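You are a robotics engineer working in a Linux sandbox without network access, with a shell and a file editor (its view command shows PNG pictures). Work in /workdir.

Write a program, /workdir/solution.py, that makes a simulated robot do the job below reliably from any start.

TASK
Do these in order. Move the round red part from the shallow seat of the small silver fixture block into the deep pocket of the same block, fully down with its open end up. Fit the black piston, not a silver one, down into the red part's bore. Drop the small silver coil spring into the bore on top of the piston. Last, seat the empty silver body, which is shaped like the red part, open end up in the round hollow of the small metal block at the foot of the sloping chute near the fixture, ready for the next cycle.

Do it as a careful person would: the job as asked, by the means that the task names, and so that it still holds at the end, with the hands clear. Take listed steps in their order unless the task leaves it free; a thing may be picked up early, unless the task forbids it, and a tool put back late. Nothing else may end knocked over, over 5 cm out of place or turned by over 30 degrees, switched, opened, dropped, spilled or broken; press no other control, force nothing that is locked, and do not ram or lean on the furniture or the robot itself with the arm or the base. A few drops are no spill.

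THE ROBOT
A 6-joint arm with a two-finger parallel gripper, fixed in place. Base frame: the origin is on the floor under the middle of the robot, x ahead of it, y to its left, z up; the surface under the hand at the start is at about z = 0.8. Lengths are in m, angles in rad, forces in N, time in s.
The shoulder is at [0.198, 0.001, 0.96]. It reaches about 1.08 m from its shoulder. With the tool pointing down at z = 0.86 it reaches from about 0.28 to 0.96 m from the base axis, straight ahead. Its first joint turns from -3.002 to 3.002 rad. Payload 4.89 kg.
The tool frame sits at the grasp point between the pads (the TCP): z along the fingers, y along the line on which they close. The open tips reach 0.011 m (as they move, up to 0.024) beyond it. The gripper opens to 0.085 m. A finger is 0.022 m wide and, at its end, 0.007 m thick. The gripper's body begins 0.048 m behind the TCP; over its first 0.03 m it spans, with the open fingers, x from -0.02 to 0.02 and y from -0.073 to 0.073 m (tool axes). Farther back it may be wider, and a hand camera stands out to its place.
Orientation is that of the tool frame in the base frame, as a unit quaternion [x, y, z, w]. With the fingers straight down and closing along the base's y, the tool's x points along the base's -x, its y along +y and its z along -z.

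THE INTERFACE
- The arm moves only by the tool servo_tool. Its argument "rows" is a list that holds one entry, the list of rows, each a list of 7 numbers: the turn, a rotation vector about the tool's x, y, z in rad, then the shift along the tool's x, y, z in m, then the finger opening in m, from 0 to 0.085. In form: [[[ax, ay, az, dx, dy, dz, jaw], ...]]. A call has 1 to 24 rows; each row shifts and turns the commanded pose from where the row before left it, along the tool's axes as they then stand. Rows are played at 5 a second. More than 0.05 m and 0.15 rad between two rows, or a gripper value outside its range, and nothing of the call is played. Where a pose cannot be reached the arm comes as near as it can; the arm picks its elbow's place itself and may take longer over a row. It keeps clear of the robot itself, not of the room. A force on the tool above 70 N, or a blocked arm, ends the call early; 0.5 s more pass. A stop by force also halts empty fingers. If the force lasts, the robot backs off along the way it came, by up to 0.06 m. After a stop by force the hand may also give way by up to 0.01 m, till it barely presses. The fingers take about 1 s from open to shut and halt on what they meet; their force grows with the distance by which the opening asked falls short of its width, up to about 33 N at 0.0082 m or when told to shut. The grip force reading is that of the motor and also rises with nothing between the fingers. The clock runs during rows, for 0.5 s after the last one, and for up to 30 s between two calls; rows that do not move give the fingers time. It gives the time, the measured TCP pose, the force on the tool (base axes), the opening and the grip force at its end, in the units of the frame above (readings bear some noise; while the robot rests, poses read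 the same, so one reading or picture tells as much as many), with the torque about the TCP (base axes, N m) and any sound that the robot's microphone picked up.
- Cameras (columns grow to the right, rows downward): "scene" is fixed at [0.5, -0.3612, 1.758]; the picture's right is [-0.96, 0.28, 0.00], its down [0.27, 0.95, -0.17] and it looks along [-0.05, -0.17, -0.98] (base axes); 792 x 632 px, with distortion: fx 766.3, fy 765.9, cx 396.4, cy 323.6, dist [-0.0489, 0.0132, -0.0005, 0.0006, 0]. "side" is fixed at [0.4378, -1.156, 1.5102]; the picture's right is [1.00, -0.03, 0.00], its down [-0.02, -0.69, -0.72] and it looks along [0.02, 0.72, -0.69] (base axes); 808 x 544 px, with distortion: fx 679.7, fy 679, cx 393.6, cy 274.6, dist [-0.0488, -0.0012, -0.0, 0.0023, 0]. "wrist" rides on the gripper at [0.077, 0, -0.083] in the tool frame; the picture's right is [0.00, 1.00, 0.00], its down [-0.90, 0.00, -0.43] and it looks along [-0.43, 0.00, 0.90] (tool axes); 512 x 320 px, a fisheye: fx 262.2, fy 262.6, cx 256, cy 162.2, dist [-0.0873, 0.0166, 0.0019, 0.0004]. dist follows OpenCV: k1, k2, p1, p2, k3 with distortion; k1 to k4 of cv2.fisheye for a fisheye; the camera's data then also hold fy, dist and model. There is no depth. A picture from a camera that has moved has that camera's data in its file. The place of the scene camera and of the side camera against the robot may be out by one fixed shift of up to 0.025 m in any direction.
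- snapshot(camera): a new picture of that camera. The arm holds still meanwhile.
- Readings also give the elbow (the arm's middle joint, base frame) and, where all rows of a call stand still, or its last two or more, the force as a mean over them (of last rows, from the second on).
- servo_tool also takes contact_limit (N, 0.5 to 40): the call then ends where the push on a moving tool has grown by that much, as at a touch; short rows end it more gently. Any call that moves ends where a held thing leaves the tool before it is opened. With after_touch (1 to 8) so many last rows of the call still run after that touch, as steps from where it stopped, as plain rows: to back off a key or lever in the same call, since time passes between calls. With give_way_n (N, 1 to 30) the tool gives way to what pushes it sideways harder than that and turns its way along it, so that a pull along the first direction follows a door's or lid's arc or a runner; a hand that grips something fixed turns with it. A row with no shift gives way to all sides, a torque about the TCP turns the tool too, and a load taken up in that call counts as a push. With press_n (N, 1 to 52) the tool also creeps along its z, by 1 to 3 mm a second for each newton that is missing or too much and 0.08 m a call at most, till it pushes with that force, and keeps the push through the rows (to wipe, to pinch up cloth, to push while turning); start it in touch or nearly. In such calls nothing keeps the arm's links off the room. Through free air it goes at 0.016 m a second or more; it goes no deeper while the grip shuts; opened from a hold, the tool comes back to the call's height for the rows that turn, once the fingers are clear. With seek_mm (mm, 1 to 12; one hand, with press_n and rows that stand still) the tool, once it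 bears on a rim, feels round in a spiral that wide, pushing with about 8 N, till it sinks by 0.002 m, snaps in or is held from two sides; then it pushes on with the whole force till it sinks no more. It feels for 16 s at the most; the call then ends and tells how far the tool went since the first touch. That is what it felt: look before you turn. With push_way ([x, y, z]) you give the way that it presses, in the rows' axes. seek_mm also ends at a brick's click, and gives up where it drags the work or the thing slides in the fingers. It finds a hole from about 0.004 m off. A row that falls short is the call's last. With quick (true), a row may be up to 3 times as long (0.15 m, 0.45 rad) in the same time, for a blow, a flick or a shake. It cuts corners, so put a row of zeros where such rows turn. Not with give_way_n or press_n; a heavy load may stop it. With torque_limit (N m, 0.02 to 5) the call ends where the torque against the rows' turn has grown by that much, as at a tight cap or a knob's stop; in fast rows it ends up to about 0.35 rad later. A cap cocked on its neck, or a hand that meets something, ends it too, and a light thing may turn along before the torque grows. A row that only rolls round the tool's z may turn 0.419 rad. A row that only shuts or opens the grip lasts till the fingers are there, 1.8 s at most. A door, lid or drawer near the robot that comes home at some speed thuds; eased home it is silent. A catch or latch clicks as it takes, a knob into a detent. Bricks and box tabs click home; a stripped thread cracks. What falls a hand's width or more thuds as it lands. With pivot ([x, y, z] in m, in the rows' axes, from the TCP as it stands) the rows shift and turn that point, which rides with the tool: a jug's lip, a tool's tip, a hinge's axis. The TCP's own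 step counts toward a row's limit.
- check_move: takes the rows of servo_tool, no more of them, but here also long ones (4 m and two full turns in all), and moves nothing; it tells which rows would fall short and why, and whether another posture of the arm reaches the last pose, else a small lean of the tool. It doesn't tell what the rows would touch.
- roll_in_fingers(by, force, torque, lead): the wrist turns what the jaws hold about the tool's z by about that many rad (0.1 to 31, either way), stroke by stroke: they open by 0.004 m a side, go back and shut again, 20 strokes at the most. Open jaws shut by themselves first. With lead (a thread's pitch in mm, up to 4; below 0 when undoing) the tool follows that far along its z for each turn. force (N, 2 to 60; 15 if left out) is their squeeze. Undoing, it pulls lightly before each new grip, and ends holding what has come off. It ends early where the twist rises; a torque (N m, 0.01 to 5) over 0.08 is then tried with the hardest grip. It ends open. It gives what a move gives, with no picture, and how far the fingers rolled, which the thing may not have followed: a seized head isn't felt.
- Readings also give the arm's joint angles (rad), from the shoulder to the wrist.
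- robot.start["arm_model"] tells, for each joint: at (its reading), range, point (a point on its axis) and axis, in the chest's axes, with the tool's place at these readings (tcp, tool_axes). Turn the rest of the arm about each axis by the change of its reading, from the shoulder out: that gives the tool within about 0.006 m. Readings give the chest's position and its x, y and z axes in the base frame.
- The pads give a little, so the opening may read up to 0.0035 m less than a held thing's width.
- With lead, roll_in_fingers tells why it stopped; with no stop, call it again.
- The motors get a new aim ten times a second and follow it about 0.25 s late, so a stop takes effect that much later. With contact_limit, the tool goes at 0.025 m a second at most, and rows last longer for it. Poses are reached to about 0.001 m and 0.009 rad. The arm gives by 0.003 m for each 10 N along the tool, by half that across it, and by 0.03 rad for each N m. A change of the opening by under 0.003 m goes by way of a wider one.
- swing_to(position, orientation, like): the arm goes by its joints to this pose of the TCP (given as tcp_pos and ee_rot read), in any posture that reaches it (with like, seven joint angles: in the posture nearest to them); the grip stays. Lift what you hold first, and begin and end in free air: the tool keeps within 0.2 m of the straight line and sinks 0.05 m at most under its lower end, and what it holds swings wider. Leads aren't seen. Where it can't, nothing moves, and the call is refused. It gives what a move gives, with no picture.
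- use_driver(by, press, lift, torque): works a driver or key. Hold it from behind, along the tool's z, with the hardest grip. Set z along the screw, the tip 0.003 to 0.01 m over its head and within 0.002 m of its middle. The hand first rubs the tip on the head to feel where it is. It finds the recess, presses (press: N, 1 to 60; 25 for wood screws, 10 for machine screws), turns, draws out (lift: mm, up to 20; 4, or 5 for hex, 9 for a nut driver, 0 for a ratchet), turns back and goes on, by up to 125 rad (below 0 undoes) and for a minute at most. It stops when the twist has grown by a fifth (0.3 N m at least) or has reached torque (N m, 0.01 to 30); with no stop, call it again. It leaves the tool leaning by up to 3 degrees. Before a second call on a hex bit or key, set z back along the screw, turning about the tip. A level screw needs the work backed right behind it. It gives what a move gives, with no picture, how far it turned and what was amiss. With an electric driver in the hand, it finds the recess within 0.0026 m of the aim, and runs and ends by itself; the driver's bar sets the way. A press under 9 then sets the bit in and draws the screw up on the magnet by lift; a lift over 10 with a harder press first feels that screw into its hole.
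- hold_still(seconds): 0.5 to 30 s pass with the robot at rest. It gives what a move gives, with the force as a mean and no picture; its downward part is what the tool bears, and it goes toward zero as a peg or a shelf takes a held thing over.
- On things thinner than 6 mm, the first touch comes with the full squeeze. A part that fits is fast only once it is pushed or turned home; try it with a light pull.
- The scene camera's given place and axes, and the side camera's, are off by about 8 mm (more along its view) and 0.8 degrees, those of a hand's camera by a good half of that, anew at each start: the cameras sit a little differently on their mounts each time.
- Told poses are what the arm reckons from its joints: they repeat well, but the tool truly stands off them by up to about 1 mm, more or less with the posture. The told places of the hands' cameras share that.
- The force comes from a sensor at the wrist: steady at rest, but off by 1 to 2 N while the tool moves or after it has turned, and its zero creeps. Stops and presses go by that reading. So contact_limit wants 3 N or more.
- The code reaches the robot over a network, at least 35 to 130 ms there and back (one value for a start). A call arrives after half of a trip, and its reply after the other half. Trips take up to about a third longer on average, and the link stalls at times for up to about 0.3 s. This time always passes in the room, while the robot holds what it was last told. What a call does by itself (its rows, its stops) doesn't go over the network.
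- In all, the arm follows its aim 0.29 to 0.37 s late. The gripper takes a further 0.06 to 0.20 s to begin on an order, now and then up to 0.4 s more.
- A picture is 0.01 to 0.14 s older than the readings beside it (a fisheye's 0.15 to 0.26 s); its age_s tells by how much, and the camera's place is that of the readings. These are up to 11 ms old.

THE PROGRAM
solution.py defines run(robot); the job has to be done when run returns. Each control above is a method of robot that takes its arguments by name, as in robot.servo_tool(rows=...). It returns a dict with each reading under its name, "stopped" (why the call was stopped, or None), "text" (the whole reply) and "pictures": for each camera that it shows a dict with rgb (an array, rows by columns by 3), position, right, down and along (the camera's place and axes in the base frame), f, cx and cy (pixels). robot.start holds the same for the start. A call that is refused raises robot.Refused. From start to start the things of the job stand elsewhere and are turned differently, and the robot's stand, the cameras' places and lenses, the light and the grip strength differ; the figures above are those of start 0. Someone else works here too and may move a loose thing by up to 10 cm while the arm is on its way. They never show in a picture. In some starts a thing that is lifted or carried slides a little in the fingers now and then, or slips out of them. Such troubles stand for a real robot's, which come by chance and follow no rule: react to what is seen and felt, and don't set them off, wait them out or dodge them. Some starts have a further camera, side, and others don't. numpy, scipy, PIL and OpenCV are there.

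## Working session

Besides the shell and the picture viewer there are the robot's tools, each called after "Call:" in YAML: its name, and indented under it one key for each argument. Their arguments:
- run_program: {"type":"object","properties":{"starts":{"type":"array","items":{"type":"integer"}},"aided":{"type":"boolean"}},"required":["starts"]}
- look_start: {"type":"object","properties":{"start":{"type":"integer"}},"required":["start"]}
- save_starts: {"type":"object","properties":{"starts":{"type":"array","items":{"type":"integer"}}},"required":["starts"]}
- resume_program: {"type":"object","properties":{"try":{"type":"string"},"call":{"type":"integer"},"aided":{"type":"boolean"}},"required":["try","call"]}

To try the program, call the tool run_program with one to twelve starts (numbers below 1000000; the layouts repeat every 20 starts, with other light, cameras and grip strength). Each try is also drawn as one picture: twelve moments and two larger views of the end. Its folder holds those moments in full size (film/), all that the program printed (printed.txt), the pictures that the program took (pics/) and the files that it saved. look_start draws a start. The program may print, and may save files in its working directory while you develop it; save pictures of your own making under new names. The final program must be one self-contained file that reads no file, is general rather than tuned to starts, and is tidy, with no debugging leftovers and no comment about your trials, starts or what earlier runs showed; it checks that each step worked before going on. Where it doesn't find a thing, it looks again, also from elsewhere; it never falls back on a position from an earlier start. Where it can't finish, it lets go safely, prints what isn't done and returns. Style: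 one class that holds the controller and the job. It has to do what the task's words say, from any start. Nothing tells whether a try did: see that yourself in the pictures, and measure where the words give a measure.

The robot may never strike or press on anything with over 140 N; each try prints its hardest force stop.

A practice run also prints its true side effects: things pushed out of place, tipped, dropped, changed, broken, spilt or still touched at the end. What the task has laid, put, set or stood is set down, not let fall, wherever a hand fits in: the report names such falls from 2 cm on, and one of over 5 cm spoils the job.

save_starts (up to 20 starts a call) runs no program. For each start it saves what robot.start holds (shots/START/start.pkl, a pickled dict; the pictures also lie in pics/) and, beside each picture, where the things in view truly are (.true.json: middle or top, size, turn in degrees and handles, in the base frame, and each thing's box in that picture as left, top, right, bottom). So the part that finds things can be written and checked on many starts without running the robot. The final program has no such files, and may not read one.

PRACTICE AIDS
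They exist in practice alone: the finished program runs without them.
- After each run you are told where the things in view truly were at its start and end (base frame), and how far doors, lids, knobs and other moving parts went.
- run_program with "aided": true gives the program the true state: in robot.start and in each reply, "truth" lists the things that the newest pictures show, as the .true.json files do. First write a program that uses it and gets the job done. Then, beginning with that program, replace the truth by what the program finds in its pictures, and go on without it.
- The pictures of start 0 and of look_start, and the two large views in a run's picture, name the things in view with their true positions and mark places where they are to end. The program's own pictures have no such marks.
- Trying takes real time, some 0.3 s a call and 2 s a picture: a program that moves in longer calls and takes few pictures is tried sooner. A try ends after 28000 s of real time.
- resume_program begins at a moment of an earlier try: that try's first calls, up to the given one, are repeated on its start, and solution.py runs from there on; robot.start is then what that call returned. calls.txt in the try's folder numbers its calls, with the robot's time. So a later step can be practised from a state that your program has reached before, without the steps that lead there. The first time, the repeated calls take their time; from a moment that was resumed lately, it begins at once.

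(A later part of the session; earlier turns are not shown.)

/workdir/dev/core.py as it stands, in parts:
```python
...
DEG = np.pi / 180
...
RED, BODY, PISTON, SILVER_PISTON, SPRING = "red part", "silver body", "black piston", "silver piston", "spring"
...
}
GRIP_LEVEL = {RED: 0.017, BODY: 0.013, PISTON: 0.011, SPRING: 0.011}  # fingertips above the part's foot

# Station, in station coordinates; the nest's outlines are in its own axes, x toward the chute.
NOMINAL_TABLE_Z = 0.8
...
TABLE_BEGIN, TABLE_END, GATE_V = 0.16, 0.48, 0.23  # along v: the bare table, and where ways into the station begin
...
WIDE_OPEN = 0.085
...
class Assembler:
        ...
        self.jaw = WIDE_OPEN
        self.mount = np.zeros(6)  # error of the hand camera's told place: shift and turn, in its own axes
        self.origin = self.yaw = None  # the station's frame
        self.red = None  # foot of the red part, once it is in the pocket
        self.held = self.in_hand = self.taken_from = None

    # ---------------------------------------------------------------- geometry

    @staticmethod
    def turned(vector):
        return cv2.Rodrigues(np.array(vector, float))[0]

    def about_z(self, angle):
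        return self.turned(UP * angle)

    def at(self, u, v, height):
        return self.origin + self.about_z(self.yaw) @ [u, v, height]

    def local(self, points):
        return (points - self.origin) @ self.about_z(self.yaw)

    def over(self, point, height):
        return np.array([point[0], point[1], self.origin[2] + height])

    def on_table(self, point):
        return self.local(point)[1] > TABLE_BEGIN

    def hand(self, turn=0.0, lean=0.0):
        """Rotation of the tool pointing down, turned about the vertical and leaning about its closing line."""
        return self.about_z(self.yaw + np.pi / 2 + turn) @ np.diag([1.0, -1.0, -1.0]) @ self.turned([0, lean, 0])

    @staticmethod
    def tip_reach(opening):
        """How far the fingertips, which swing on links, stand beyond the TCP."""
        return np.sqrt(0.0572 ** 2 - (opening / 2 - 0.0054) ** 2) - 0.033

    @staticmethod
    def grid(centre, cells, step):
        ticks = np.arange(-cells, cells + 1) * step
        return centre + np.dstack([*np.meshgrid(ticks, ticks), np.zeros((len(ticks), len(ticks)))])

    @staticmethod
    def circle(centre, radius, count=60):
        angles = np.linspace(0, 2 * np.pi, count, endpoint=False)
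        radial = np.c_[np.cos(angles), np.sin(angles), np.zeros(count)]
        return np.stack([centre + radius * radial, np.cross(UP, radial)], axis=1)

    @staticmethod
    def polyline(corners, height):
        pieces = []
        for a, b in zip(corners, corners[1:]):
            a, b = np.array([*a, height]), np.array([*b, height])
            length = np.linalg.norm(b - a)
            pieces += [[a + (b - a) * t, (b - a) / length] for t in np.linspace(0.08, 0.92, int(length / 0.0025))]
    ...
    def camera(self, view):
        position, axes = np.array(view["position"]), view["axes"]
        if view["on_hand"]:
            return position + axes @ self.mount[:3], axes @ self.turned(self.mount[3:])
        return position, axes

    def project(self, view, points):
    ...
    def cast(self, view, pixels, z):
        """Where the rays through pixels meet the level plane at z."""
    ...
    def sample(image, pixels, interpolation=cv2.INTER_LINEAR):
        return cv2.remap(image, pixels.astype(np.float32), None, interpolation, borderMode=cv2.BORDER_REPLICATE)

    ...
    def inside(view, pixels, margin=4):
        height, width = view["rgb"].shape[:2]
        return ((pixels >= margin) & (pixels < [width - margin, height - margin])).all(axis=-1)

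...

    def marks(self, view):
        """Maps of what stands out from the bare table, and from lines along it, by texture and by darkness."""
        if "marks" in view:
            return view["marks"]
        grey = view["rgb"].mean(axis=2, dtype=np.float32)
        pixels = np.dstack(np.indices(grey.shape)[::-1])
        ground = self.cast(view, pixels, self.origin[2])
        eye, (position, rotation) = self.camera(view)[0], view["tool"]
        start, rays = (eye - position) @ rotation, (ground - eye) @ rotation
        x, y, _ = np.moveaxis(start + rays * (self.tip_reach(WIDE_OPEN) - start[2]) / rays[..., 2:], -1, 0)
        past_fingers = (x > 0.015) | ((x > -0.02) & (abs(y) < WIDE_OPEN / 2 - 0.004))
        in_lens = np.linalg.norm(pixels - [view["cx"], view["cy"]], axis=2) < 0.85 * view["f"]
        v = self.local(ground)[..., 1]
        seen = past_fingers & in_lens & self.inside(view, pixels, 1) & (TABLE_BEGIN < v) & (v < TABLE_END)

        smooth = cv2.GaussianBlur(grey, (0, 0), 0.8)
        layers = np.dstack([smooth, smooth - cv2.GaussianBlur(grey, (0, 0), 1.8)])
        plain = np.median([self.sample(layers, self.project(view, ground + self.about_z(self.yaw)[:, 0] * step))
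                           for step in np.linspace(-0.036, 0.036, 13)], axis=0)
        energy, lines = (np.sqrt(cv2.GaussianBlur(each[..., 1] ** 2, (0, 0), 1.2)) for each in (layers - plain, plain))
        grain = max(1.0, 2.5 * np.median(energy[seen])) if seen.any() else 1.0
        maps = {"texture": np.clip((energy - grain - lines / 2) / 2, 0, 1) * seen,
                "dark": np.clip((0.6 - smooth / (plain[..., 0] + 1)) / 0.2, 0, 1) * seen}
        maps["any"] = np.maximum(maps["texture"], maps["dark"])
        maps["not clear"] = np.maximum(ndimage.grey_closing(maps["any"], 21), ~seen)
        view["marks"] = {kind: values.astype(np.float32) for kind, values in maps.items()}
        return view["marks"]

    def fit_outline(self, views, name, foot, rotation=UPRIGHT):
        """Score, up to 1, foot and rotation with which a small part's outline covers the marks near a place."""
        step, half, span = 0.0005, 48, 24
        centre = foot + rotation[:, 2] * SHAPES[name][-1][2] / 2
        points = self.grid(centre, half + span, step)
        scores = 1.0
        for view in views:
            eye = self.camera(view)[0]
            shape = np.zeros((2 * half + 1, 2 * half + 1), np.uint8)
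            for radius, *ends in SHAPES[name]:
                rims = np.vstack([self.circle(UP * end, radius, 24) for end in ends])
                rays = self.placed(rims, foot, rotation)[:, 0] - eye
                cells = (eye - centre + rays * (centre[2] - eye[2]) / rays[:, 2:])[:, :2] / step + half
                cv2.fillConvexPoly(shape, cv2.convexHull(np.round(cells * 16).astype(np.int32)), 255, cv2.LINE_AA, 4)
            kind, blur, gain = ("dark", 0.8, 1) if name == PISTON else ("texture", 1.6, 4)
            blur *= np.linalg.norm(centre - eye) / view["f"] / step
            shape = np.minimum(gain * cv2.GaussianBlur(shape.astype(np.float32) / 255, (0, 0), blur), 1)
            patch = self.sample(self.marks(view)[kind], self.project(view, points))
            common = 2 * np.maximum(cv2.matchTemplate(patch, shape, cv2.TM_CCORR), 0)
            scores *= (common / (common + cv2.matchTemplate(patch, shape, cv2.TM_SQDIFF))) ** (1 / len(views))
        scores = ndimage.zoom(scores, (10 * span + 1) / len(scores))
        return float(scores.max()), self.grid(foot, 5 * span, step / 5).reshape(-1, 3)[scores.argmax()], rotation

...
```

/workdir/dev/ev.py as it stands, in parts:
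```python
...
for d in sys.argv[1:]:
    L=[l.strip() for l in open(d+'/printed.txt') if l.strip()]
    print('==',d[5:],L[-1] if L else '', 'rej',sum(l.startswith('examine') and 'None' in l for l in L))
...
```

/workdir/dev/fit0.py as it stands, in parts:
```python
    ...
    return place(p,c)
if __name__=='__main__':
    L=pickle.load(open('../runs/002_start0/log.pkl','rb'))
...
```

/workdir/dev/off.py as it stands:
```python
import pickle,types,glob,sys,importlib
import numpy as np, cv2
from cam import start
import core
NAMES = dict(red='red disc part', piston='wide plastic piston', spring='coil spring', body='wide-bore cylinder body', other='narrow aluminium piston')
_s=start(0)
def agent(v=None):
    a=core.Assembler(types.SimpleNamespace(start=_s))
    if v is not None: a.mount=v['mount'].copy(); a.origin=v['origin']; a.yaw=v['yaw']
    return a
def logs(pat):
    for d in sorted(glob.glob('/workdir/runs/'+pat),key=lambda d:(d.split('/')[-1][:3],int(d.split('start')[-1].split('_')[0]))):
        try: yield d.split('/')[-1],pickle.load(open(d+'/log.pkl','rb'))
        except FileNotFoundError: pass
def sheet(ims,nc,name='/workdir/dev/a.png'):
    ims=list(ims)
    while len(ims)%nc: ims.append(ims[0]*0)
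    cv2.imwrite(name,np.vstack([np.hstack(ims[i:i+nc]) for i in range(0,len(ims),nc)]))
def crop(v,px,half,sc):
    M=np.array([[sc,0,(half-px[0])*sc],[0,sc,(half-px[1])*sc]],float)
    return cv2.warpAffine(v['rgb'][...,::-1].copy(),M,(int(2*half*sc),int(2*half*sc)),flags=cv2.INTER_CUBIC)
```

Call:
run_program:
  starts: [4,5,6,7,8,9,10,13]
  aided: true

```text
start 4: the program ran to its end; ended at 304 s after 195 calls; force stops 0; side effects: none; picture: runs/014_start4/film.png
truly, at the start (base frame, m): red disc part middle [0.534, -0.753, 0.839], turned -135.0 degrees; deep fixture pocket top [0.568, -0.72, 0.814], turned -135.0 degrees; wide plastic piston middle [0.081, -0.665, 0.809], turned 58.0 degrees; bore of the red disc part top [0.534, -0.753, 0.829], turned -135.0 degrees; coil spring middle [0.241, -0.543, 0.806], turned 48.0 degrees; wide-bore cylinder body middle [0.165, -0.735, 0.812], turned -21.0 degrees; pick-up nest top [0.667, -0.644, 0.83], turned 9.0 degrees
truly, at the end (base frame, m): red disc part middle [0.568, -0.72, 0.826], turned -135.0 degrees; deep fixture pocket top [0.568, -0.72, 0.814], turned -135.0 degrees; wide plastic piston middle [0.429, -0.642, 0.806], turned -81.0 degrees; bore of the red disc part top [0.568, -0.72, 0.816], turned -135.0 degrees; coil spring middle [0.372, -0.6, 0.808], turned 0.0 degrees; wide-bore cylinder body middle [0.522, -0.509, 0.812], turned 58.0 degrees; pick-up nest top [0.667, -0.644, 0.83], turned 9.0 degrees; clamp knob middle [0.806, -0.601, 0.818], turned to 0.0 degrees (shut 0.0, open 180.0); slotted stop bar middle [0.837, -0.571, 0.806], slid to 0.0 (shut 0.0, open 0.04); upper coils middle [0.372, -0.592, 0.808], slid to -0.0 (shut 0.0, open 0.008); narrow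 aluminium piston middle [0.34, -0.54, 0.809], turned -135.0 degrees; spring feeder slide middle [0.421, -0.88, 0.826], slid to 0.0 (shut 0.0, open 0.066); height probe middle [0.941, -0.417, 0.897], slid to 0.0 (shut 0.0, open 0.064)
truly, parts that move: upper coils slides from 0 (shut) to 8 (open) mm: 0 at the start, 0 to 0 on the way, -0 at the end; spring feeder slide slides from 0 (shut) to 66 (open) mm: 0 at the start, 0 to 0 on the way, 0 at the end; clamp knob turns from 0 (shut) to 180 (open) degrees: 0 at the start, 0 to 0 on the way, 0 at the end; slotted stop bar slides from 0 (shut) to 40 (open) mm: 0 at the start, 0 to 0 on the way, 0 at the end; height probe slides from 0 (shut) to 64 (open) mm: 0 at the start, 0 to 0 on the way, 0 at the end

start 5: the program ran to its end; ended at 270 s after 171 calls; force stops 0; side effects: none; picture: runs/014_start5/film.png
truly, at the start (base frame, m): red disc part middle [0.499, -0.718, 0.839], turned -135.0 degrees; deep fixture pocket top [0.533, -0.685, 0.814], turned -135.0 degrees; wide plastic piston middle [0.411, -0.33, 0.809], turned 32.0 degrees; bore of the red disc part top [0.499, -0.718, 0.829], turned -135.0 degrees; coil spring middle [0.463, -0.46, 0.806], turned -74.0 degrees; wide-bore cylinder body middle [0.255, -0.63, 0.812], turned 108.0 degrees; pick-up nest top [0.632, -0.609, 0.83], turned 9.0 degrees; narrow aluminium piston middle [0.492, -0.317, 0.809], turned -135.0 degrees; upper coils middle [0.463, -0.46, 0.814], slid to 0.0 (shut 0.0, open 0.008)
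truly, at the end (base frame, m): red disc part middle [0.533, -0.685, 0.826], turned -135.0 degrees; deep fixture pocket top [0.533, -0.685, 0.814], turned -135.0 degrees; wide plastic piston middle [0.431, -0.63, 0.812], turned -148.0 degrees; bore of the red disc part top [0.533, -0.685, 0.816], turned -135.0 degrees; coil spring middle [0.37, -0.562, 0.808], turned 148.0 degrees; wide-bore cylinder body middle [0.601, -0.555, 0.846], turned 136.0 degrees; pick-up nest top [0.632, -0.609, 0.83], turned 9.0 degrees; upper coils middle [0.366, -0.569, 0.808], slid to -0.0 (shut 0.0, open 0.008); slotted stop bar middle [0.802, -0.535, 0.806], slid to 0.0 (shut 0.0, open 0.04); narrow aluminium piston middle [0.492, -0.317, 0.809], turned -135.0 degrees; spring feeder slide middle [0.386, -0.844, 0.826], slid to 0.0 (shut 0.0, open 0.066); height probe middle [0.905, -0.382, 0.897], slid to 0.0 (shut 0.0, open 0.064)
truly, parts that move: upper coils slides from 0 (shut) to 8 (open) mm: 0 at the start, 0 to 0 on the way, -0 at the end; spring feeder slide slides from 0 (shut) to 66 (open) mm: 0 at the start, 0 to 0 on the way, 0 at the end; clamp knob turns from 0 (shut) to 180 (open) degrees: 0 at the start, 0 to 0 on the way, 0 at the end; slotted stop bar slides from 0 (shut) to 40 (open) mm: 0 at the start, 0 to 0 on the way, 0 at the end; cap pusher slides from 0 (shut) to 83 (open) mm: 0 at the start, 0 to 0 on the way, 0 at the end; height probe slides from 0 (shut) to 64 (open) mm: 0 at the start, 0 to 0 on the way, 0 at the end

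start 6: the program ran to its end; ended at 341 s after 215 calls; force stops 0; side effects: none; picture: runs/014_start6/film.png
truly, at the start (base frame, m): red disc part middle [0.499, -0.718, 0.839], turned -135.0 degrees; deep fixture pocket top [0.533, -0.685, 0.814], turned -135.0 degrees; wide plastic piston middle [0.368, -0.472, 0.809], turned -134.0 degrees; bore of the red disc part top [0.499, -0.718, 0.829], turned -135.0 degrees; coil spring middle [0.277, -0.661, 0.806], turned -130.0 degrees; wide-bore cylinder body middle [0.087, -0.777, 0.812], turned -10.0 degrees; pick-up nest top [0.632, -0.609, 0.83], turned 9.0 degrees
truly, at the end (base frame, m): red disc part middle [0.533, -0.684, 0.826], turned -135.0 degrees; deep fixture pocket top [0.533, -0.685, 0.814], turned -135.0 degrees; wide plastic piston middle [0.408, -0.559, 0.809], turned -129.0 degrees; bore of the red disc part top [0.533, -0.684, 0.816], turned -135.0 degrees; coil spring middle [0.277, -0.661, 0.806], turned -130.0 degrees; wide-bore cylinder body middle [0.581, -0.557, 0.847], turned 43.0 degrees; pick-up nest top [0.632, -0.609, 0.83], turned 9.0 degrees; narrow aluminium piston middle [0.382, -0.427, 0.809], turned -135.0 degrees; slotted stop bar middle [0.802, -0.535, 0.806], slid to 0.0 (shut 0.0, open 0.04); upper coils middle [0.277, -0.661, 0.814], slid to 0.0 (shut 0.0, open 0.008); spring feeder slide middle [0.386, -0.844, 0.826], slid to 0.0 (shut 0.0, open 0.066); height probe middle [0.905, -0.382, 0.897], slid to 0.0 (shut 0.0, open 0.064)
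truly, parts that move: upper coils slides from 0 (shut) to 8 (open) mm: 0 at the start, 0 to 0 on the way, 0 at the end; spring feeder slide slides from 0 (shut) to 66 (open) mm: 0 at the start, 0 to 0 on the way, 0 at the end; clamp knob turns from 0 (shut) to 180 (open) degrees: 0 at the start, 0 to 0 on the way, 0 at the end; slotted stop bar slides from 0 (shut) to 40 (open) mm: 0 at the start, 0 to 0 on the way, 0 at the end; height probe slides from 0 (shut) to 64 (open) mm: 0 at the start, 0 to 0 on the way, 0 at the end; cap pusher slides from 0 (shut) to 83 (open) mm: 0 at the start, 0 to 0 on the way, 0 at the end

start 7: the program ran to its end; ended at 341 s after 227 calls; force stops 0; side effects: none; picture: runs/014_start7/film.png
truly, at the start (base frame, m): red disc part middle [0.534, -0.683, 0.839], turned -135.0 degrees; deep fixture pocket top [0.568, -0.649, 0.814], turned -135.0 degrees; wide plastic piston middle [0.455, -0.204, 0.809], turned 150.0 degrees; bore of the red disc part top [0.534, -0.683, 0.829], turned -135.0 degrees; coil spring middle [0.278, -0.575, 0.806], turned 101.0 degrees; wide-bore cylinder body middle [0.11, -0.687, 0.812], turned 120.0 degrees; pick-up nest top [0.667, -0.574, 0.83], turned 9.0 degrees; upper coils middle [0.278, -0.575, 0.814], slid to 0.0 (shut 0.0, open 0.008); narrow aluminium piston middle [0.442, -0.3, 0.809], turned -135.0 degrees
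truly, at the end (base frame, m): red disc part middle [0.568, -0.649, 0.826], turned -134.0 degrees; deep fixture pocket top [0.568, -0.649, 0.814], turned -135.0 degrees; wide plastic piston middle [0.447, -0.533, 0.809], turned 128.0 degrees; bore of the red disc part top [0.568, -0.649, 0.816], turned -134.0 degrees; coil spring middle [0.466, -0.575, 0.809], turned 141.0 degrees; wide-bore cylinder body middle [0.498, -0.39, 0.812], turned 174.0 degrees; pick-up nest top [0.667, -0.574, 0.83], turned 9.0 degrees; upper coils middle [0.46, -0.581, 0.809], slid to -0.0 (shut 0.0, open 0.008); clamp knob middle [0.806, -0.53, 0.818], turned to 0.0 degrees (shut 0.0, open 180.0); slotted stop bar middle [0.837, -0.5, 0.806], slid to 0.0 (shut 0.0, open 0.04); narrow aluminium piston middle [0.442, -0.3, 0.809], turned -135.0 degrees; spring feeder slide middle [0.421, -0.809, 0.826], slid to 0.0 (shut 0.0, open 0.066); height probe middle [0.941, -0.346, 0.897], slid to 0.0 (shut 0.0, open 0.064)
truly, parts that move: upper coils slides from 0 (shut) to 8 (open) mm: 0 at the start, 0 to 0 on the way, -0 at the end; spring feeder slide slides from 0 (shut) to 66 (open) mm: 0 at the start, 0 to 0 on the way, 0 at the end; clamp knob turns from 0 (shut) to 180 (open) degrees: 0 at the start, 0 to 0 on the way, 0 at the end; slotted stop bar slides from 0 (shut) to 40 (open) mm: 0 at the start, 0 to 0 on the way, 0 at the end; height probe slides from 0 (shut) to 64 (open) mm: 0 at the start, 0 to 0 on the way, 0 at the end; cap pusher slides from 0 (shut) to 83 (open) mm: 0 at the start, 0 to 0 on the way, 0 at the end

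start 8: the program ran to its end; ended at 300 s after 189 calls; force stops 0; side effects: none; picture: runs/014_start8/film.png
truly, at the start (base frame, m): red disc part middle [0.499, -0.718, 0.839], turned -135.0 degrees; deep fixture pocket top [0.533, -0.685, 0.814], turned -135.0 degrees; wide plastic piston middle [0.202, -0.638, 0.809], turned -145.0 degrees; bore of the red disc part top [0.499, -0.718, 0.829], turned -135.0 degrees; coil spring middle [0.05, -0.59, 0.806], turned 178.0 degrees; wide-bore cylinder body middle [0.215, -0.721, 0.812], turned -76.0 degrees; pick-up nest top [0.632, -0.609, 0.83], turned 9.0 degrees; upper coils middle [0.05, -0.59, 0.814], slid to 0.0 (shut 0.0, open 0.008)
truly, at the end (base frame, m): red disc part middle [0.533, -0.684, 0.826], turned -135.0 degrees; deep fixture pocket top [0.533, -0.685, 0.814], turned -135.0 degrees; wide plastic piston middle [0.417, -0.665, 0.809], turned 45.0 degrees; bore of the red disc part top [0.533, -0.684, 0.816], turned -135.0 degrees; coil spring middle [0.491, -0.643, 0.841], turned 176.0 degrees; wide-bore cylinder body middle [0.536, -0.538, 0.841], turned -20.0 degrees; pick-up nest top [0.632, -0.609, 0.83], turned 9.0 degrees; upper coils middle [0.491, -0.643, 0.849], slid to 0.0 (shut 0.0, open 0.008); clamp knob middle [0.771, -0.566, 0.818], turned to 0.0 degrees (shut 0.0, open 180.0); narrow aluminium piston middle [0.388, -0.421, 0.809], turned -135.0 degrees; slotted stop bar middle [0.802, -0.535, 0.806], slid to 0.0 (shut 0.0, open 0.04); spring feeder slide middle [0.386, -0.844, 0.826], slid to 0.0 (shut 0.0, open 0.066); height probe middle [0.905, -0.382, 0.897], slid to 0.0 (shut 0.0, open 0.064)
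truly, parts that move: upper coils slides from 0 (shut) to 8 (open) mm: 0 at the start, 0 to 0 on the way, 0 at the end; spring feeder slide slides from 0 (shut) to 66 (open) mm: 0 at the start, 0 to 0 on the way, 0 at the end; clamp knob turns from 0 (shut) to 180 (open) degrees: 0 at the start, 0 to 0 on the way, 0 at the end; slotted stop bar slides from 0 (shut) to 40 (open) mm: 0 at the start, 0 to 0 on the way, 0 at the end; height probe slides from 0 (shut) to 64 (open) mm: 0 at the start, 0 to 0 on the way, 0 at the end; cap pusher slides from 0 (shut) to 83 (open) mm: 0 at the start, 0 to 0 on the way, 0 at the end

start 9: the program ran to its end; ended at 262 s after 174 calls; force stops 0; side effects: none; picture: runs/014_start9/film.png
truly, at the start (base frame, m): red disc part middle [0.57, -0.647, 0.839], turned -135.0 degrees; deep fixture pocket top [0.604, -0.614, 0.814], turned -135.0 degrees; wide plastic piston middle [0.322, -0.538, 0.809], turned 12.0 degrees; bore of the red disc part top [0.57, -0.647, 0.829], turned -135.0 degrees; coil spring middle [0.581, -0.303, 0.806], turned -98.0 degrees; wide-bore cylinder body middle [0.248, -0.407, 0.812], turned -40.0 degrees; pick-up nest top [0.703, -0.538, 0.83], turned 9.0 degrees; narrow aluminium piston middle [0.54, -0.328, 0.809], turned -135.0 degrees
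truly, at the end (base frame, m): red disc part middle [0.603, -0.614, 0.826], turned -135.0 degrees; deep fixture pocket top [0.604, -0.614, 0.814], turned -135.0 degrees; wide plastic piston middle [0.459, -0.579, 0.808], turned -105.0 degrees; bore of the red disc part top [0.603, -0.614, 0.816], turned -135.0 degrees; coil spring middle [0.557, -0.568, 0.841], turned -101.0 degrees; wide-bore cylinder body middle [0.658, -0.502, 0.845], turned 23.0 degrees; pick-up nest top [0.703, -0.538, 0.83], turned 9.0 degrees; upper coils middle [0.557, -0.568, 0.849], slid to 0.0 (shut 0.0, open 0.008); narrow aluminium piston middle [0.54, -0.328, 0.809], turned -135.0 degrees; clamp knob middle [0.842, -0.495, 0.818], turned to 0.0 degrees (shut 0.0, open 180.0); slotted stop bar middle [0.872, -0.465, 0.806], slid to 0.0 (shut 0.0, open 0.04); spring feeder slide middle [0.457, -0.774, 0.826], slid to 0.0 (shut 0.0, open 0.066); height probe middle [0.976, -0.311, 0.897], slid to 0.0 (shut 0.0, open 0.064)
truly, parts that move: upper coils slides from 0 (shut) to 8 (open) mm: 0 at the start, 0 to 0.1 on the way, 0 at the end; spring feeder slide slides from 0 (shut) to 66 (open) mm: 0 at the start, 0 to 0 on the way, 0 at the end; clamp knob turns from 0 (shut) to 180 (open) degrees: 0 at the start, 0 to 0 on the way, 0 at the end; slotted stop bar slides from 0 (shut) to 40 (open) mm: 0 at the start, 0 to 0 on the way, 0 at the end; cap pusher slides from 0 (shut) to 83 (open) mm: 0 at the start, 0 to 0 on the way, 0 at the end; height probe slides from 0 (shut) to 64 (open) mm: 0 at the start, 0 to 0 on the way, 0 at the end

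start 10: the program ran to its end; ended at 369 s after 236 calls; force stops 0; side effects: none; picture: runs/014_start10/film.png
truly, at the start (base frame, m): red disc part middle [0.534, -0.683, 0.839], turned -135.0 degrees; deep fixture pocket top [0.568, -0.649, 0.814], turned -135.0 degrees; wide plastic piston middle [0.313, -0.384, 0.809], turned 126.0 degrees; bore of the red disc part top [0.534, -0.683, 0.829], turned -135.0 degrees; coil spring middle [0.137, -0.798, 0.806], turned 20.0 degrees; wide-bore cylinder body middle [0.233, -0.486, 0.812], turned 112.0 degrees; pick-up nest top [0.667, -0.574, 0.83], turned 9.0 degrees; narrow aluminium piston middle [0.338, -0.471, 0.809], turned -135.0 degrees
truly, at the end (base frame, m): red disc part middle [0.568, -0.649, 0.826], turned -135.0 degrees; deep fixture pocket top [0.568, -0.649, 0.814], turned -135.0 degrees; wide plastic piston middle [0.435, -0.511, 0.809], turned 151.0 degrees; bore of the red disc part top [0.568, -0.649, 0.816], turned -135.0 degrees; coil spring middle [0.137, -0.798, 0.806], turned 20.0 degrees; wide-bore cylinder body middle [0.508, -0.41, 0.812], turned 165.0 degrees; pick-up nest top [0.667, -0.574, 0.83], turned 9.0 degrees; clamp knob middle [0.806, -0.53, 0.818], turned to 0.0 degrees (shut 0.0, open 180.0); slotted stop bar middle [0.837, -0.5, 0.806], slid to 0.0 (shut 0.0, open 0.04); narrow aluminium piston middle [0.338, -0.471, 0.809], turned -135.0 degrees; spring feeder slide middle [0.421, -0.809, 0.826], slid to 0.0 (shut 0.0, open 0.066); height probe middle [0.941, -0.346, 0.897], slid to 0.0 (shut 0.0, open 0.064)
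truly, parts that move: spring feeder slide slides from 0 (shut) to 66 (open) mm: 0 at the start, 0 to 0 on the way, 0 at the end; upper coils slides from 0 (shut) to 8 (open) mm: 0 at the start, 0 to 0 on the way, 0 at the end; clamp knob turns from 0 (shut) to 180 (open) degrees: 0 at the start, 0 to 0 on the way, 0 at the end; slotted stop bar slides from 0 (shut) to 40 (open) mm: 0 at the start, 0 to 0 on the way, 0 at the end; height probe slides from 0 (shut) to 64 (open) mm: 0 at the start, 0 to 0 on the way, 0 at the end

start 13: the program ran to its end; ended at 335 s after 207 calls; force stops 0; side effects: none; picture: runs/014_start13/film.png
truly, at the start (base frame, m): red disc part middle [0.605, -0.683, 0.839], turned -135.0 degrees; deep fixture pocket top [0.639, -0.649, 0.814], turned -135.0 degrees; wide plastic piston middle [0.551, -0.422, 0.809], turned 109.0 degrees; bore of the red disc part top [0.605, -0.683, 0.829], turned -135.0 degrees; coil spring middle [0.3, -0.431, 0.806], turned -121.0 degrees; wide-bore cylinder body middle [0.193, -0.745, 0.812], turned -76.0 degrees; pick-up nest top [0.738, -0.574, 0.83], turned 9.0 degrees; narrow aluminium piston middle [0.491, -0.388, 0.809], turned -135.0 degrees; upper coils middle [0.3, -0.431, 0.814], slid to 0.0 (shut 0.0, open 0.008)
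truly, at the end (base frame, m): red disc part middle [0.638, -0.649, 0.826], turned -135.0 degrees; deep fixture pocket top [0.639, -0.649, 0.814], turned -135.0 degrees; wide plastic piston middle [0.505, -0.524, 0.809], turned 82.0 degrees; bore of the red disc part top [0.638, -0.649, 0.816], turned -135.0 degrees; coil spring middle [0.3, -0.431, 0.806], turned -121.0 degrees; wide-bore cylinder body middle [0.677, -0.508, 0.847], turned -20.0 degrees; pick-up nest top [0.738, -0.574, 0.83], turned 9.0 degrees; clamp knob middle [0.877, -0.531, 0.818], turned to 0.0 degrees (shut 0.0, open 180.0); narrow aluminium piston middle [0.491, -0.388, 0.809], turned -135.0 degrees; slotted stop bar middle [0.908, -0.5, 0.806], slid to 0.0 (shut 0.0, open 0.04); spring feeder slide middle [0.492, -0.809, 0.826], slid to 0.0 (shut 0.0, open 0.066); height probe middle [1.011, -0.346, 0.897], slid to 0.0 (shut 0.0, open 0.064); upper coils middle [0.3, -0.431, 0.814], slid to 0.0 (shut 0.0, open 0.008)
truly, parts that move: upper coils slides from 0 (shut) to 8 (open) mm: 0 at the start, 0 to 0 on the way, 0 at the end; spring feeder slide slides from 0 (shut) to 66 (open) mm: 0 at the start, 0 to 0 on the way, 0 at the end; clamp knob turns from 0 (shut) to 180 (open) degrees: 0 at the start, 0 to 0 on the way, 0 at the end; slotted stop bar slides from 0 (shut) to 40 (open) mm: 0 at the start, 0 to 0 on the way, 0 at the end; height probe slides from 0 (shut) to 64 (open) mm: 0 at the start, 0 to 0 on the way, 0 at the end; cap pusher slides from 0 (shut) to 83 (open) mm: 0 at the start, 0 to 0 on the way, 0 at the end
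```

```bash
cd /workdir && grep -H ">> drop\|Error" runs/014*/printed.txt | sed 's/printed.txt//; s/runs.014_//' | sort -k3,3 -s
```

```text
start10/:>> drop black piston 3 0.17 TRUE [ 52.4 193.3  -1. ] t0
start13/:>> drop black piston 0 0.158 TRUE [ 44.1 182.4  -0.1] t0
start4/:>> drop black piston 3 0.167 TRUE [  4.2 153.8  -4.8] t107
start5/:>> drop black piston 1 0.162 TRUE [ 15.  110.8   1.6] t85
start6/:>> drop black piston 2 0.154 TRUE [ 47.8 176.9  -0.9] t0
start7/:>> drop black piston 0 0.162 TRUE [ 44.9 168.4  -0.2] t0
start8/:>> drop black piston 2 0.154 TRUE [-20.2  96.4  -0.7] t0
start9/:>> drop black piston 2 0.158 TRUE [-30.1 126.6  -1.5] t107
start10/:>> drop silver body 1 0.157 TRUE [174.8 212.3  -1. ] t0
start13/:>> drop silver body 4 0.162 TRUE [174.7  72.5  34.9] t0
start4/:>> drop silver body 2 0.173 TRUE [163.9 182.2  -1.8] t180
start5/:>> drop silver body 5 0.169 TRUE [188.4  44.   32.6] t38
start6/:>> drop silver body 4 0.156 TRUE [171.7  56.1  34.1] t0
start7/:>> drop silver body 0 0.156 TRUE [182.3 232.8  -0.2] t180
start8/:>> drop silver body 3 0.157 TRUE [153.7 101.7  28.3] t49
start9/:>> drop silver body 5 0.172 TRUE [165.5  41.5  32.5] t19
start10/:>> drop spring 3 0.17 TRUE [-361.9  200.6   -0.5] t0
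start13/:>> drop spring 0 0.158 TRUE [-36.8 393.9   0.4] t0
start4/:>> drop spring 3 0.169 TRUE [ -6.5 223.8   0.7] t90
start5/:>> drop spring 0 0.164 TRUE [ 19.8 202.    1.1] t90
start6/:>> drop spring 2 0.154 TRUE [-117.   197.2   -0.4] t0
start7/:>> drop spring 1 0.156 TRUE [ 28.4 125.3   3.3] t90
start8/:>> drop spring 4 0.164 TRUE [47.6 59.5 34.8] t0
start9/:>> drop spring 4 0.171 TRUE [47.3 65.5 35. ] t0
```

```bash
cd /workdir/dev && cat > t_lane.py <<'P'
from off import *
ims=[]
for d,L in logs('014_start*'):
    for name in (core.PISTON,core.SPRING,core.BODY):
        A=[v for v in L if v['tag']=='after:'+name]
        if (d[9:],name[-4:]) in (('5','ston'),('5','body'),('7','ring')):
            ims+= [v['rgb'][...,::-1] for v in A]
sheet(ims,3)
P
python t_lane.py
```

```text
(no output)
```

View /workdir/dev/a.png

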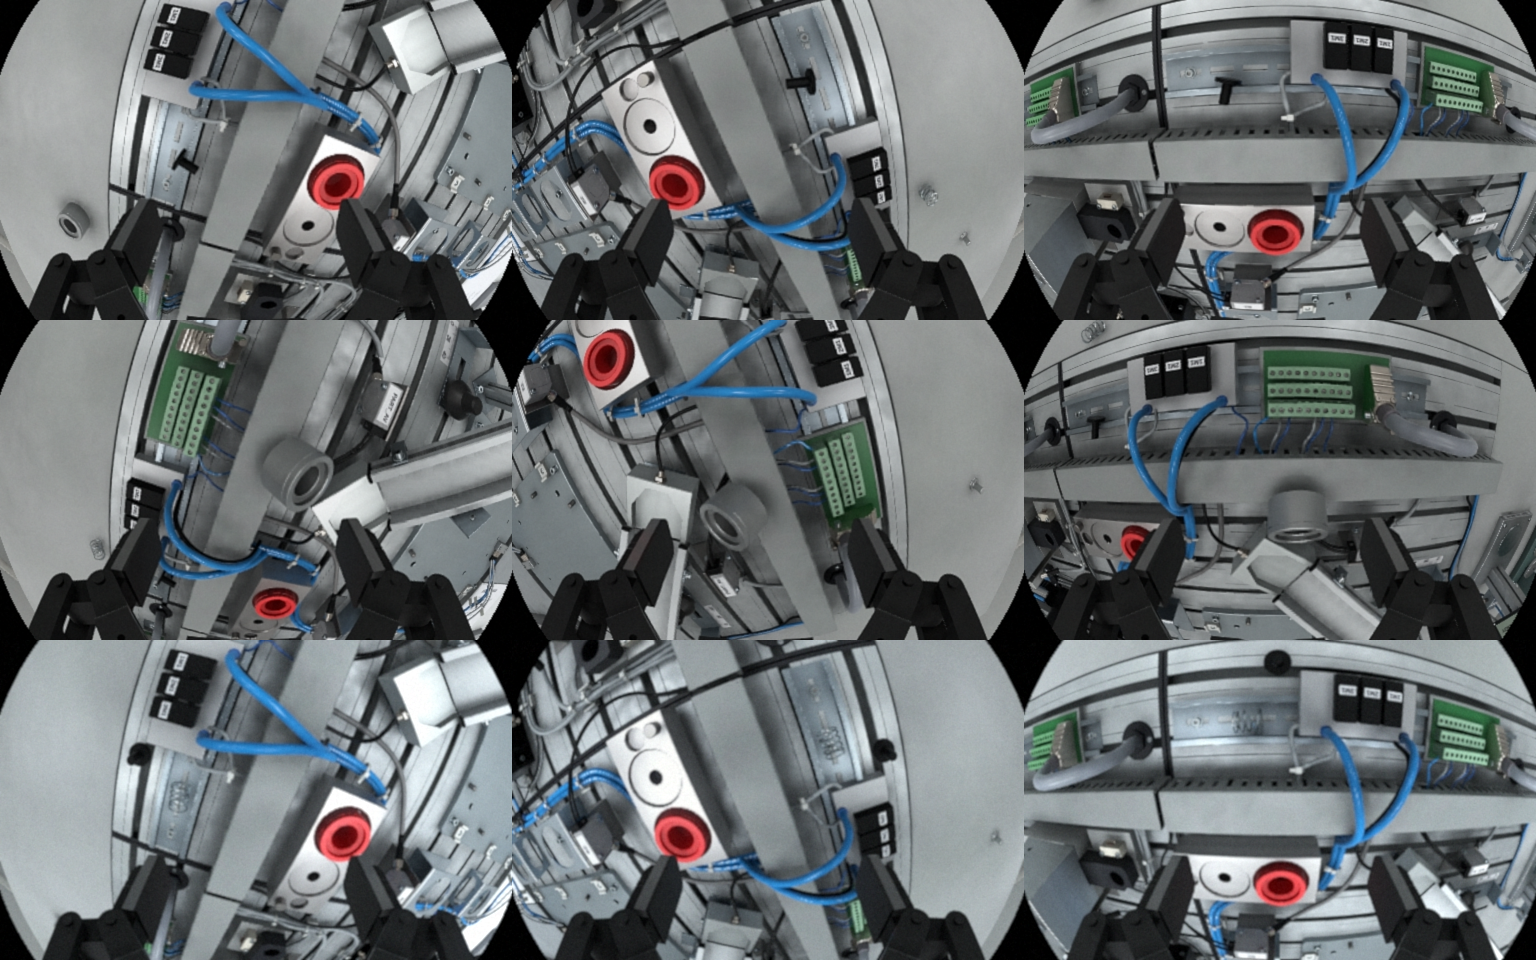

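```bash
cd /workdir/dev && cat > t_lane.py <<'P'
from off import *
from scipy import ndimage
N={core.PISTON:'wide plastic piston',core.SPRING:'coil spring',core.BODY:'wide-bore cylinder body'}
def cases(pat='014_start*'):
    for d,L in logs(pat):
        for name in N:
            if name==core.SPRING and d in('014_start6','014_start10','014_start13'): continue
            A=[v for v in L if v['tag']=='after:'+name]; B=[v for v in L if v['tag']=='before:'+name]
            T=A[-1]['truth']; t=T[N[name]]; c=np.array(t['centre'])
            if name==core.SPRING: c=(c+T['upper coils']['centre'])/2
            yield d,name,B,A,c,t
def changes(view,before):
    now,then=(np.log(cv2.GaussianBlur(v['rgb'].astype(np.float32),(0,0),0.7)+30) for v in (view,before))
    d=now-then
    d-=np.median(d[then>np.log(80)])
    return np.abs(d).max(axis=2)
if __name__=='__main__':
    ims=[]
    for d,name,B,A,c,t in cases():
        a=agent(A[0])
        print(d,name,[np.round(np.abs(a.project(v,c)-a.project(b,c)).max(),2) for v,b in zip(A,B)])
        for v,b in zip(A,B):
            px=a.project(v,c); h=40 if name==core.BODY else 24
            m=np.clip(changes(v,b)*800,0,255).astype(np.uint8)
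            ims+=[crop(v,px,h,48/h),crop({'rgb':np.dstack([m]*3)},px,h,48/h)]
    sheet(ims,18)
P
python t_lane.py | sed 's/np.float64//g'
```

```text
014_start4 black piston [(0.71), (0.77), (0.38)]
014_start4 spring [(1.46), (0.66), (1.0)]
014_start4 silver body [(0.51), (1.06), (0.97)]
014_start5 black piston [(0.62), (1.58), (1.03)]
014_start5 spring [(1.35), (0.87), (1.02)]
014_start5 silver body [(1.21), (0.96), (1.69)]
014_start6 black piston [(0.86), (0.1), (1.07)]
014_start6 silver body [(0.03), (0.24), (0.43)]
014_start7 black piston [(0.46), (1.36), (0.89)]
014_start7 spring [(0.2), (0.69), (0.53)]
014_start7 silver body [(0.18), (1.1), (1.0)]
014_start8 black piston [(0.58), (0.64), (0.54)]
014_start8 spring [(0.38), (0.53), (0.75)]
014_start8 silver body [(1.32), (1.49), (1.71)]
014_start9 black piston [(1.5), (0.45), (1.23)]
014_start9 spring [(0.36), (0.4), (0.74)]
014_start9 silver body [(1.31), (0.45), (0.07)]
014_start10 black piston [(3.63), (0.35), (0.96)]
014_start10 silver body [(0.87), (0.84), (1.24)]
014_start13 black piston [(1.22), (0.54), (0.5)]
014_start13 silver body [(0.16), (0.5), (0.68)]
```

View /workdir/dev/a.png

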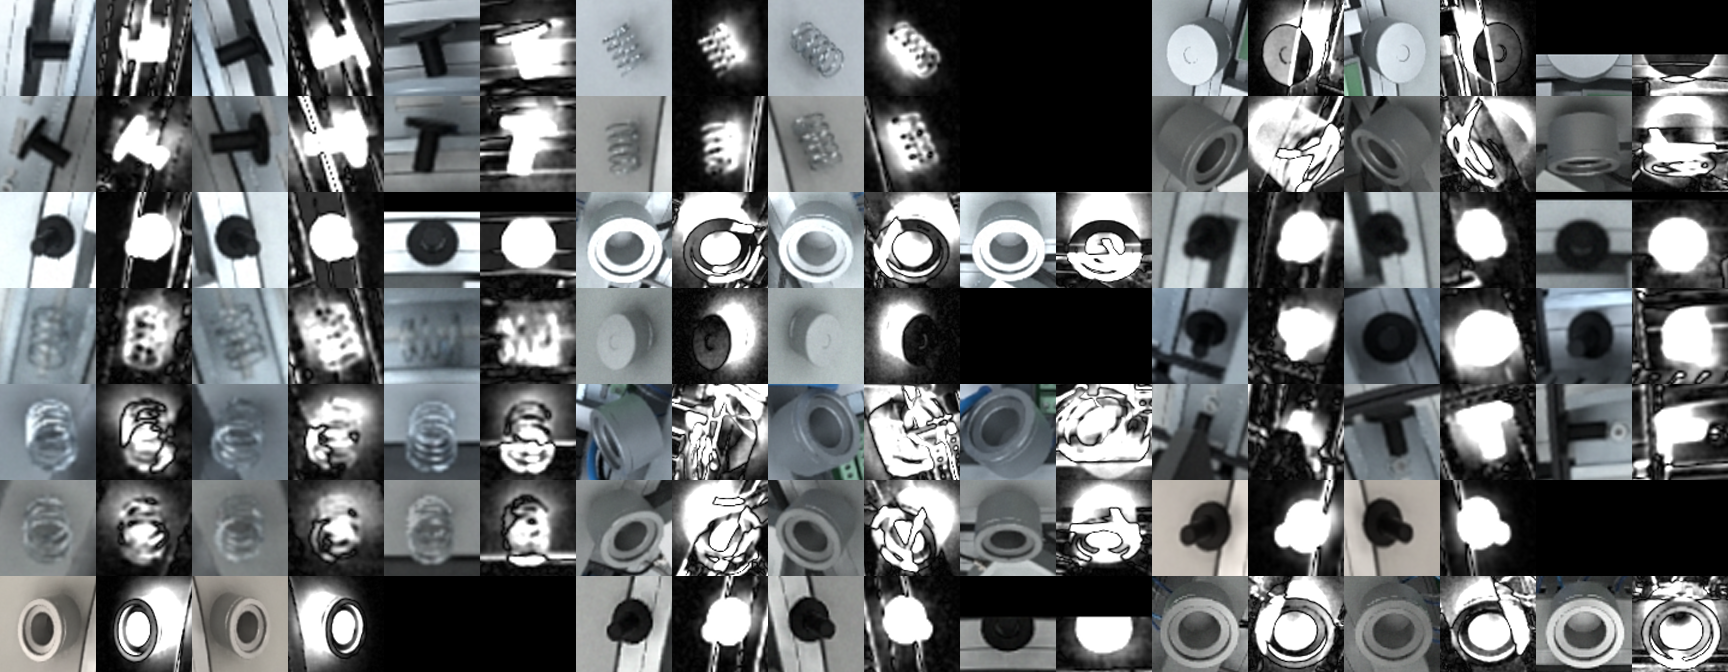

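```bash
cd /workdir && python - <<'P'
s=open('dev/core.py').read()
def rep(a,b):
    global s
    assert s.count(a)==1,(s.count(a),a)
    s=s.replace(a,b)
def between(a,b,new):
    global s
    i=s.index(a); j=s.index(b,i); s=s[:i]+new+s[j:]
rep('''fingertips above the part's foot
''','''fingertips above the part's foot
LYING_TILT = {PISTON: 107 * DEG, SPRING: 90 * DEG}
''')
between('    def marks(self, view):','    def fit_outline(','''    @staticmethod
    def layers(view):
        """A picture's brightness and its fine detail."""
        grey = view["rgb"].mean(axis=2, dtype=np.float32)
        smooth = cv2.GaussianBlur(grey, (0, 0), 0.8)
        return np.dstack([smooth, smooth - cv2.GaussianBlur(grey, (0, 0), 1.8)])

    def marks(self, view, earlier=None):
        """Maps of what stands out by texture and by darkness from the bare table, or from an earlier view."""
        if "marks" in view:
            return view["marks"]
        layers = self.layers(view)
        pixels = np.dstack(np.indices(layers.shape[:2])[::-1])
        ground = self.cast(view, pixels, self.origin[2])
        eye, (position, rotation) = self.camera(view)[0], view["tool"]
        start, rays = (eye - position) @ rotation, (ground - eye) @ rotation
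        x, y, _ = np.moveaxis(start + rays * (self.tip_reach(WIDE_OPEN) - start[2]) / rays[..., 2:], -1, 0)
        past_fingers = (x > 0.015) | ((x > -0.02) & (abs(y) < WIDE_OPEN / 2 - 0.004))
        in_lens = np.linalg.norm(pixels - [view["cx"], view["cy"]], axis=2) < 0.85 * view["f"]
        seen = past_fingers & in_lens & self.inside(view, pixels, 1)
        if earlier:
            plain = self.sample(self.layers(earlier), self.project(earlier, ground), cv2.INTER_CUBIC)
            plain *= np.median((layers[seen, 0] + 1) / (plain[seen, 0] + 1))
        else:
            v = self.local(ground)[..., 1]
            seen &= (TABLE_BEGIN < v) & (v < TABLE_END)
            plain = np.median([self.sample(layers, self.project(view, ground + self.about_z(self.yaw)[:, 0] * step))
                               for step in np.linspace(-0.036, 0.036, 13)], axis=0)
        energy, lines = (np.sqrt(cv2.GaussianBlur(each[..., 1] ** 2, (0, 0), 1.2)) for each in (layers - plain, plain))
        grain = max(1.0, 2.5 * np.median(energy[seen])) if seen.any() else 1.0
        maps = {"texture": np.clip((energy - grain - lines / 2) / 2, 0, 1) * seen, "seen": seen,
                "dark": np.clip((0.6 - layers[..., 0] / (plain[..., 0] + 1)) / 0.2, 0, 1) * seen}
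        maps["any"] = np.maximum(maps["texture"], maps["dark"])
        maps["not clear"] = np.maximum(ndimage.grey_closing(maps["any"], 21), ~seen)
        view["marks"] = {kind: values.astype(np.float32) for kind, values in maps.items()}
        return view["marks"]

''')
open('dev/core.py','w').write(s)
P
cd dev && cat > t_lane2.py <<'P'
from t_lane import *
ims=[]
for d,name,B,A,c,t in cases():
    a=agent(A[0])
    if a.local(c)[1]>.18: continue
    for v,b in zip(A,B):
        px=a.project(v,c); h=48 if name==core.BODY else 32
        M=a.marks(v,b); m=(np.dstack([M['texture'],M['dark'],.4*(1-M['seen'])])*255).astype(np.uint8)
        ims+=[crop(v,px,h,64/h),crop({'rgb':m},px,h,64/h)]
sheet(ims,12)
P
python t_lane2.py
```

```text
(no output)
```

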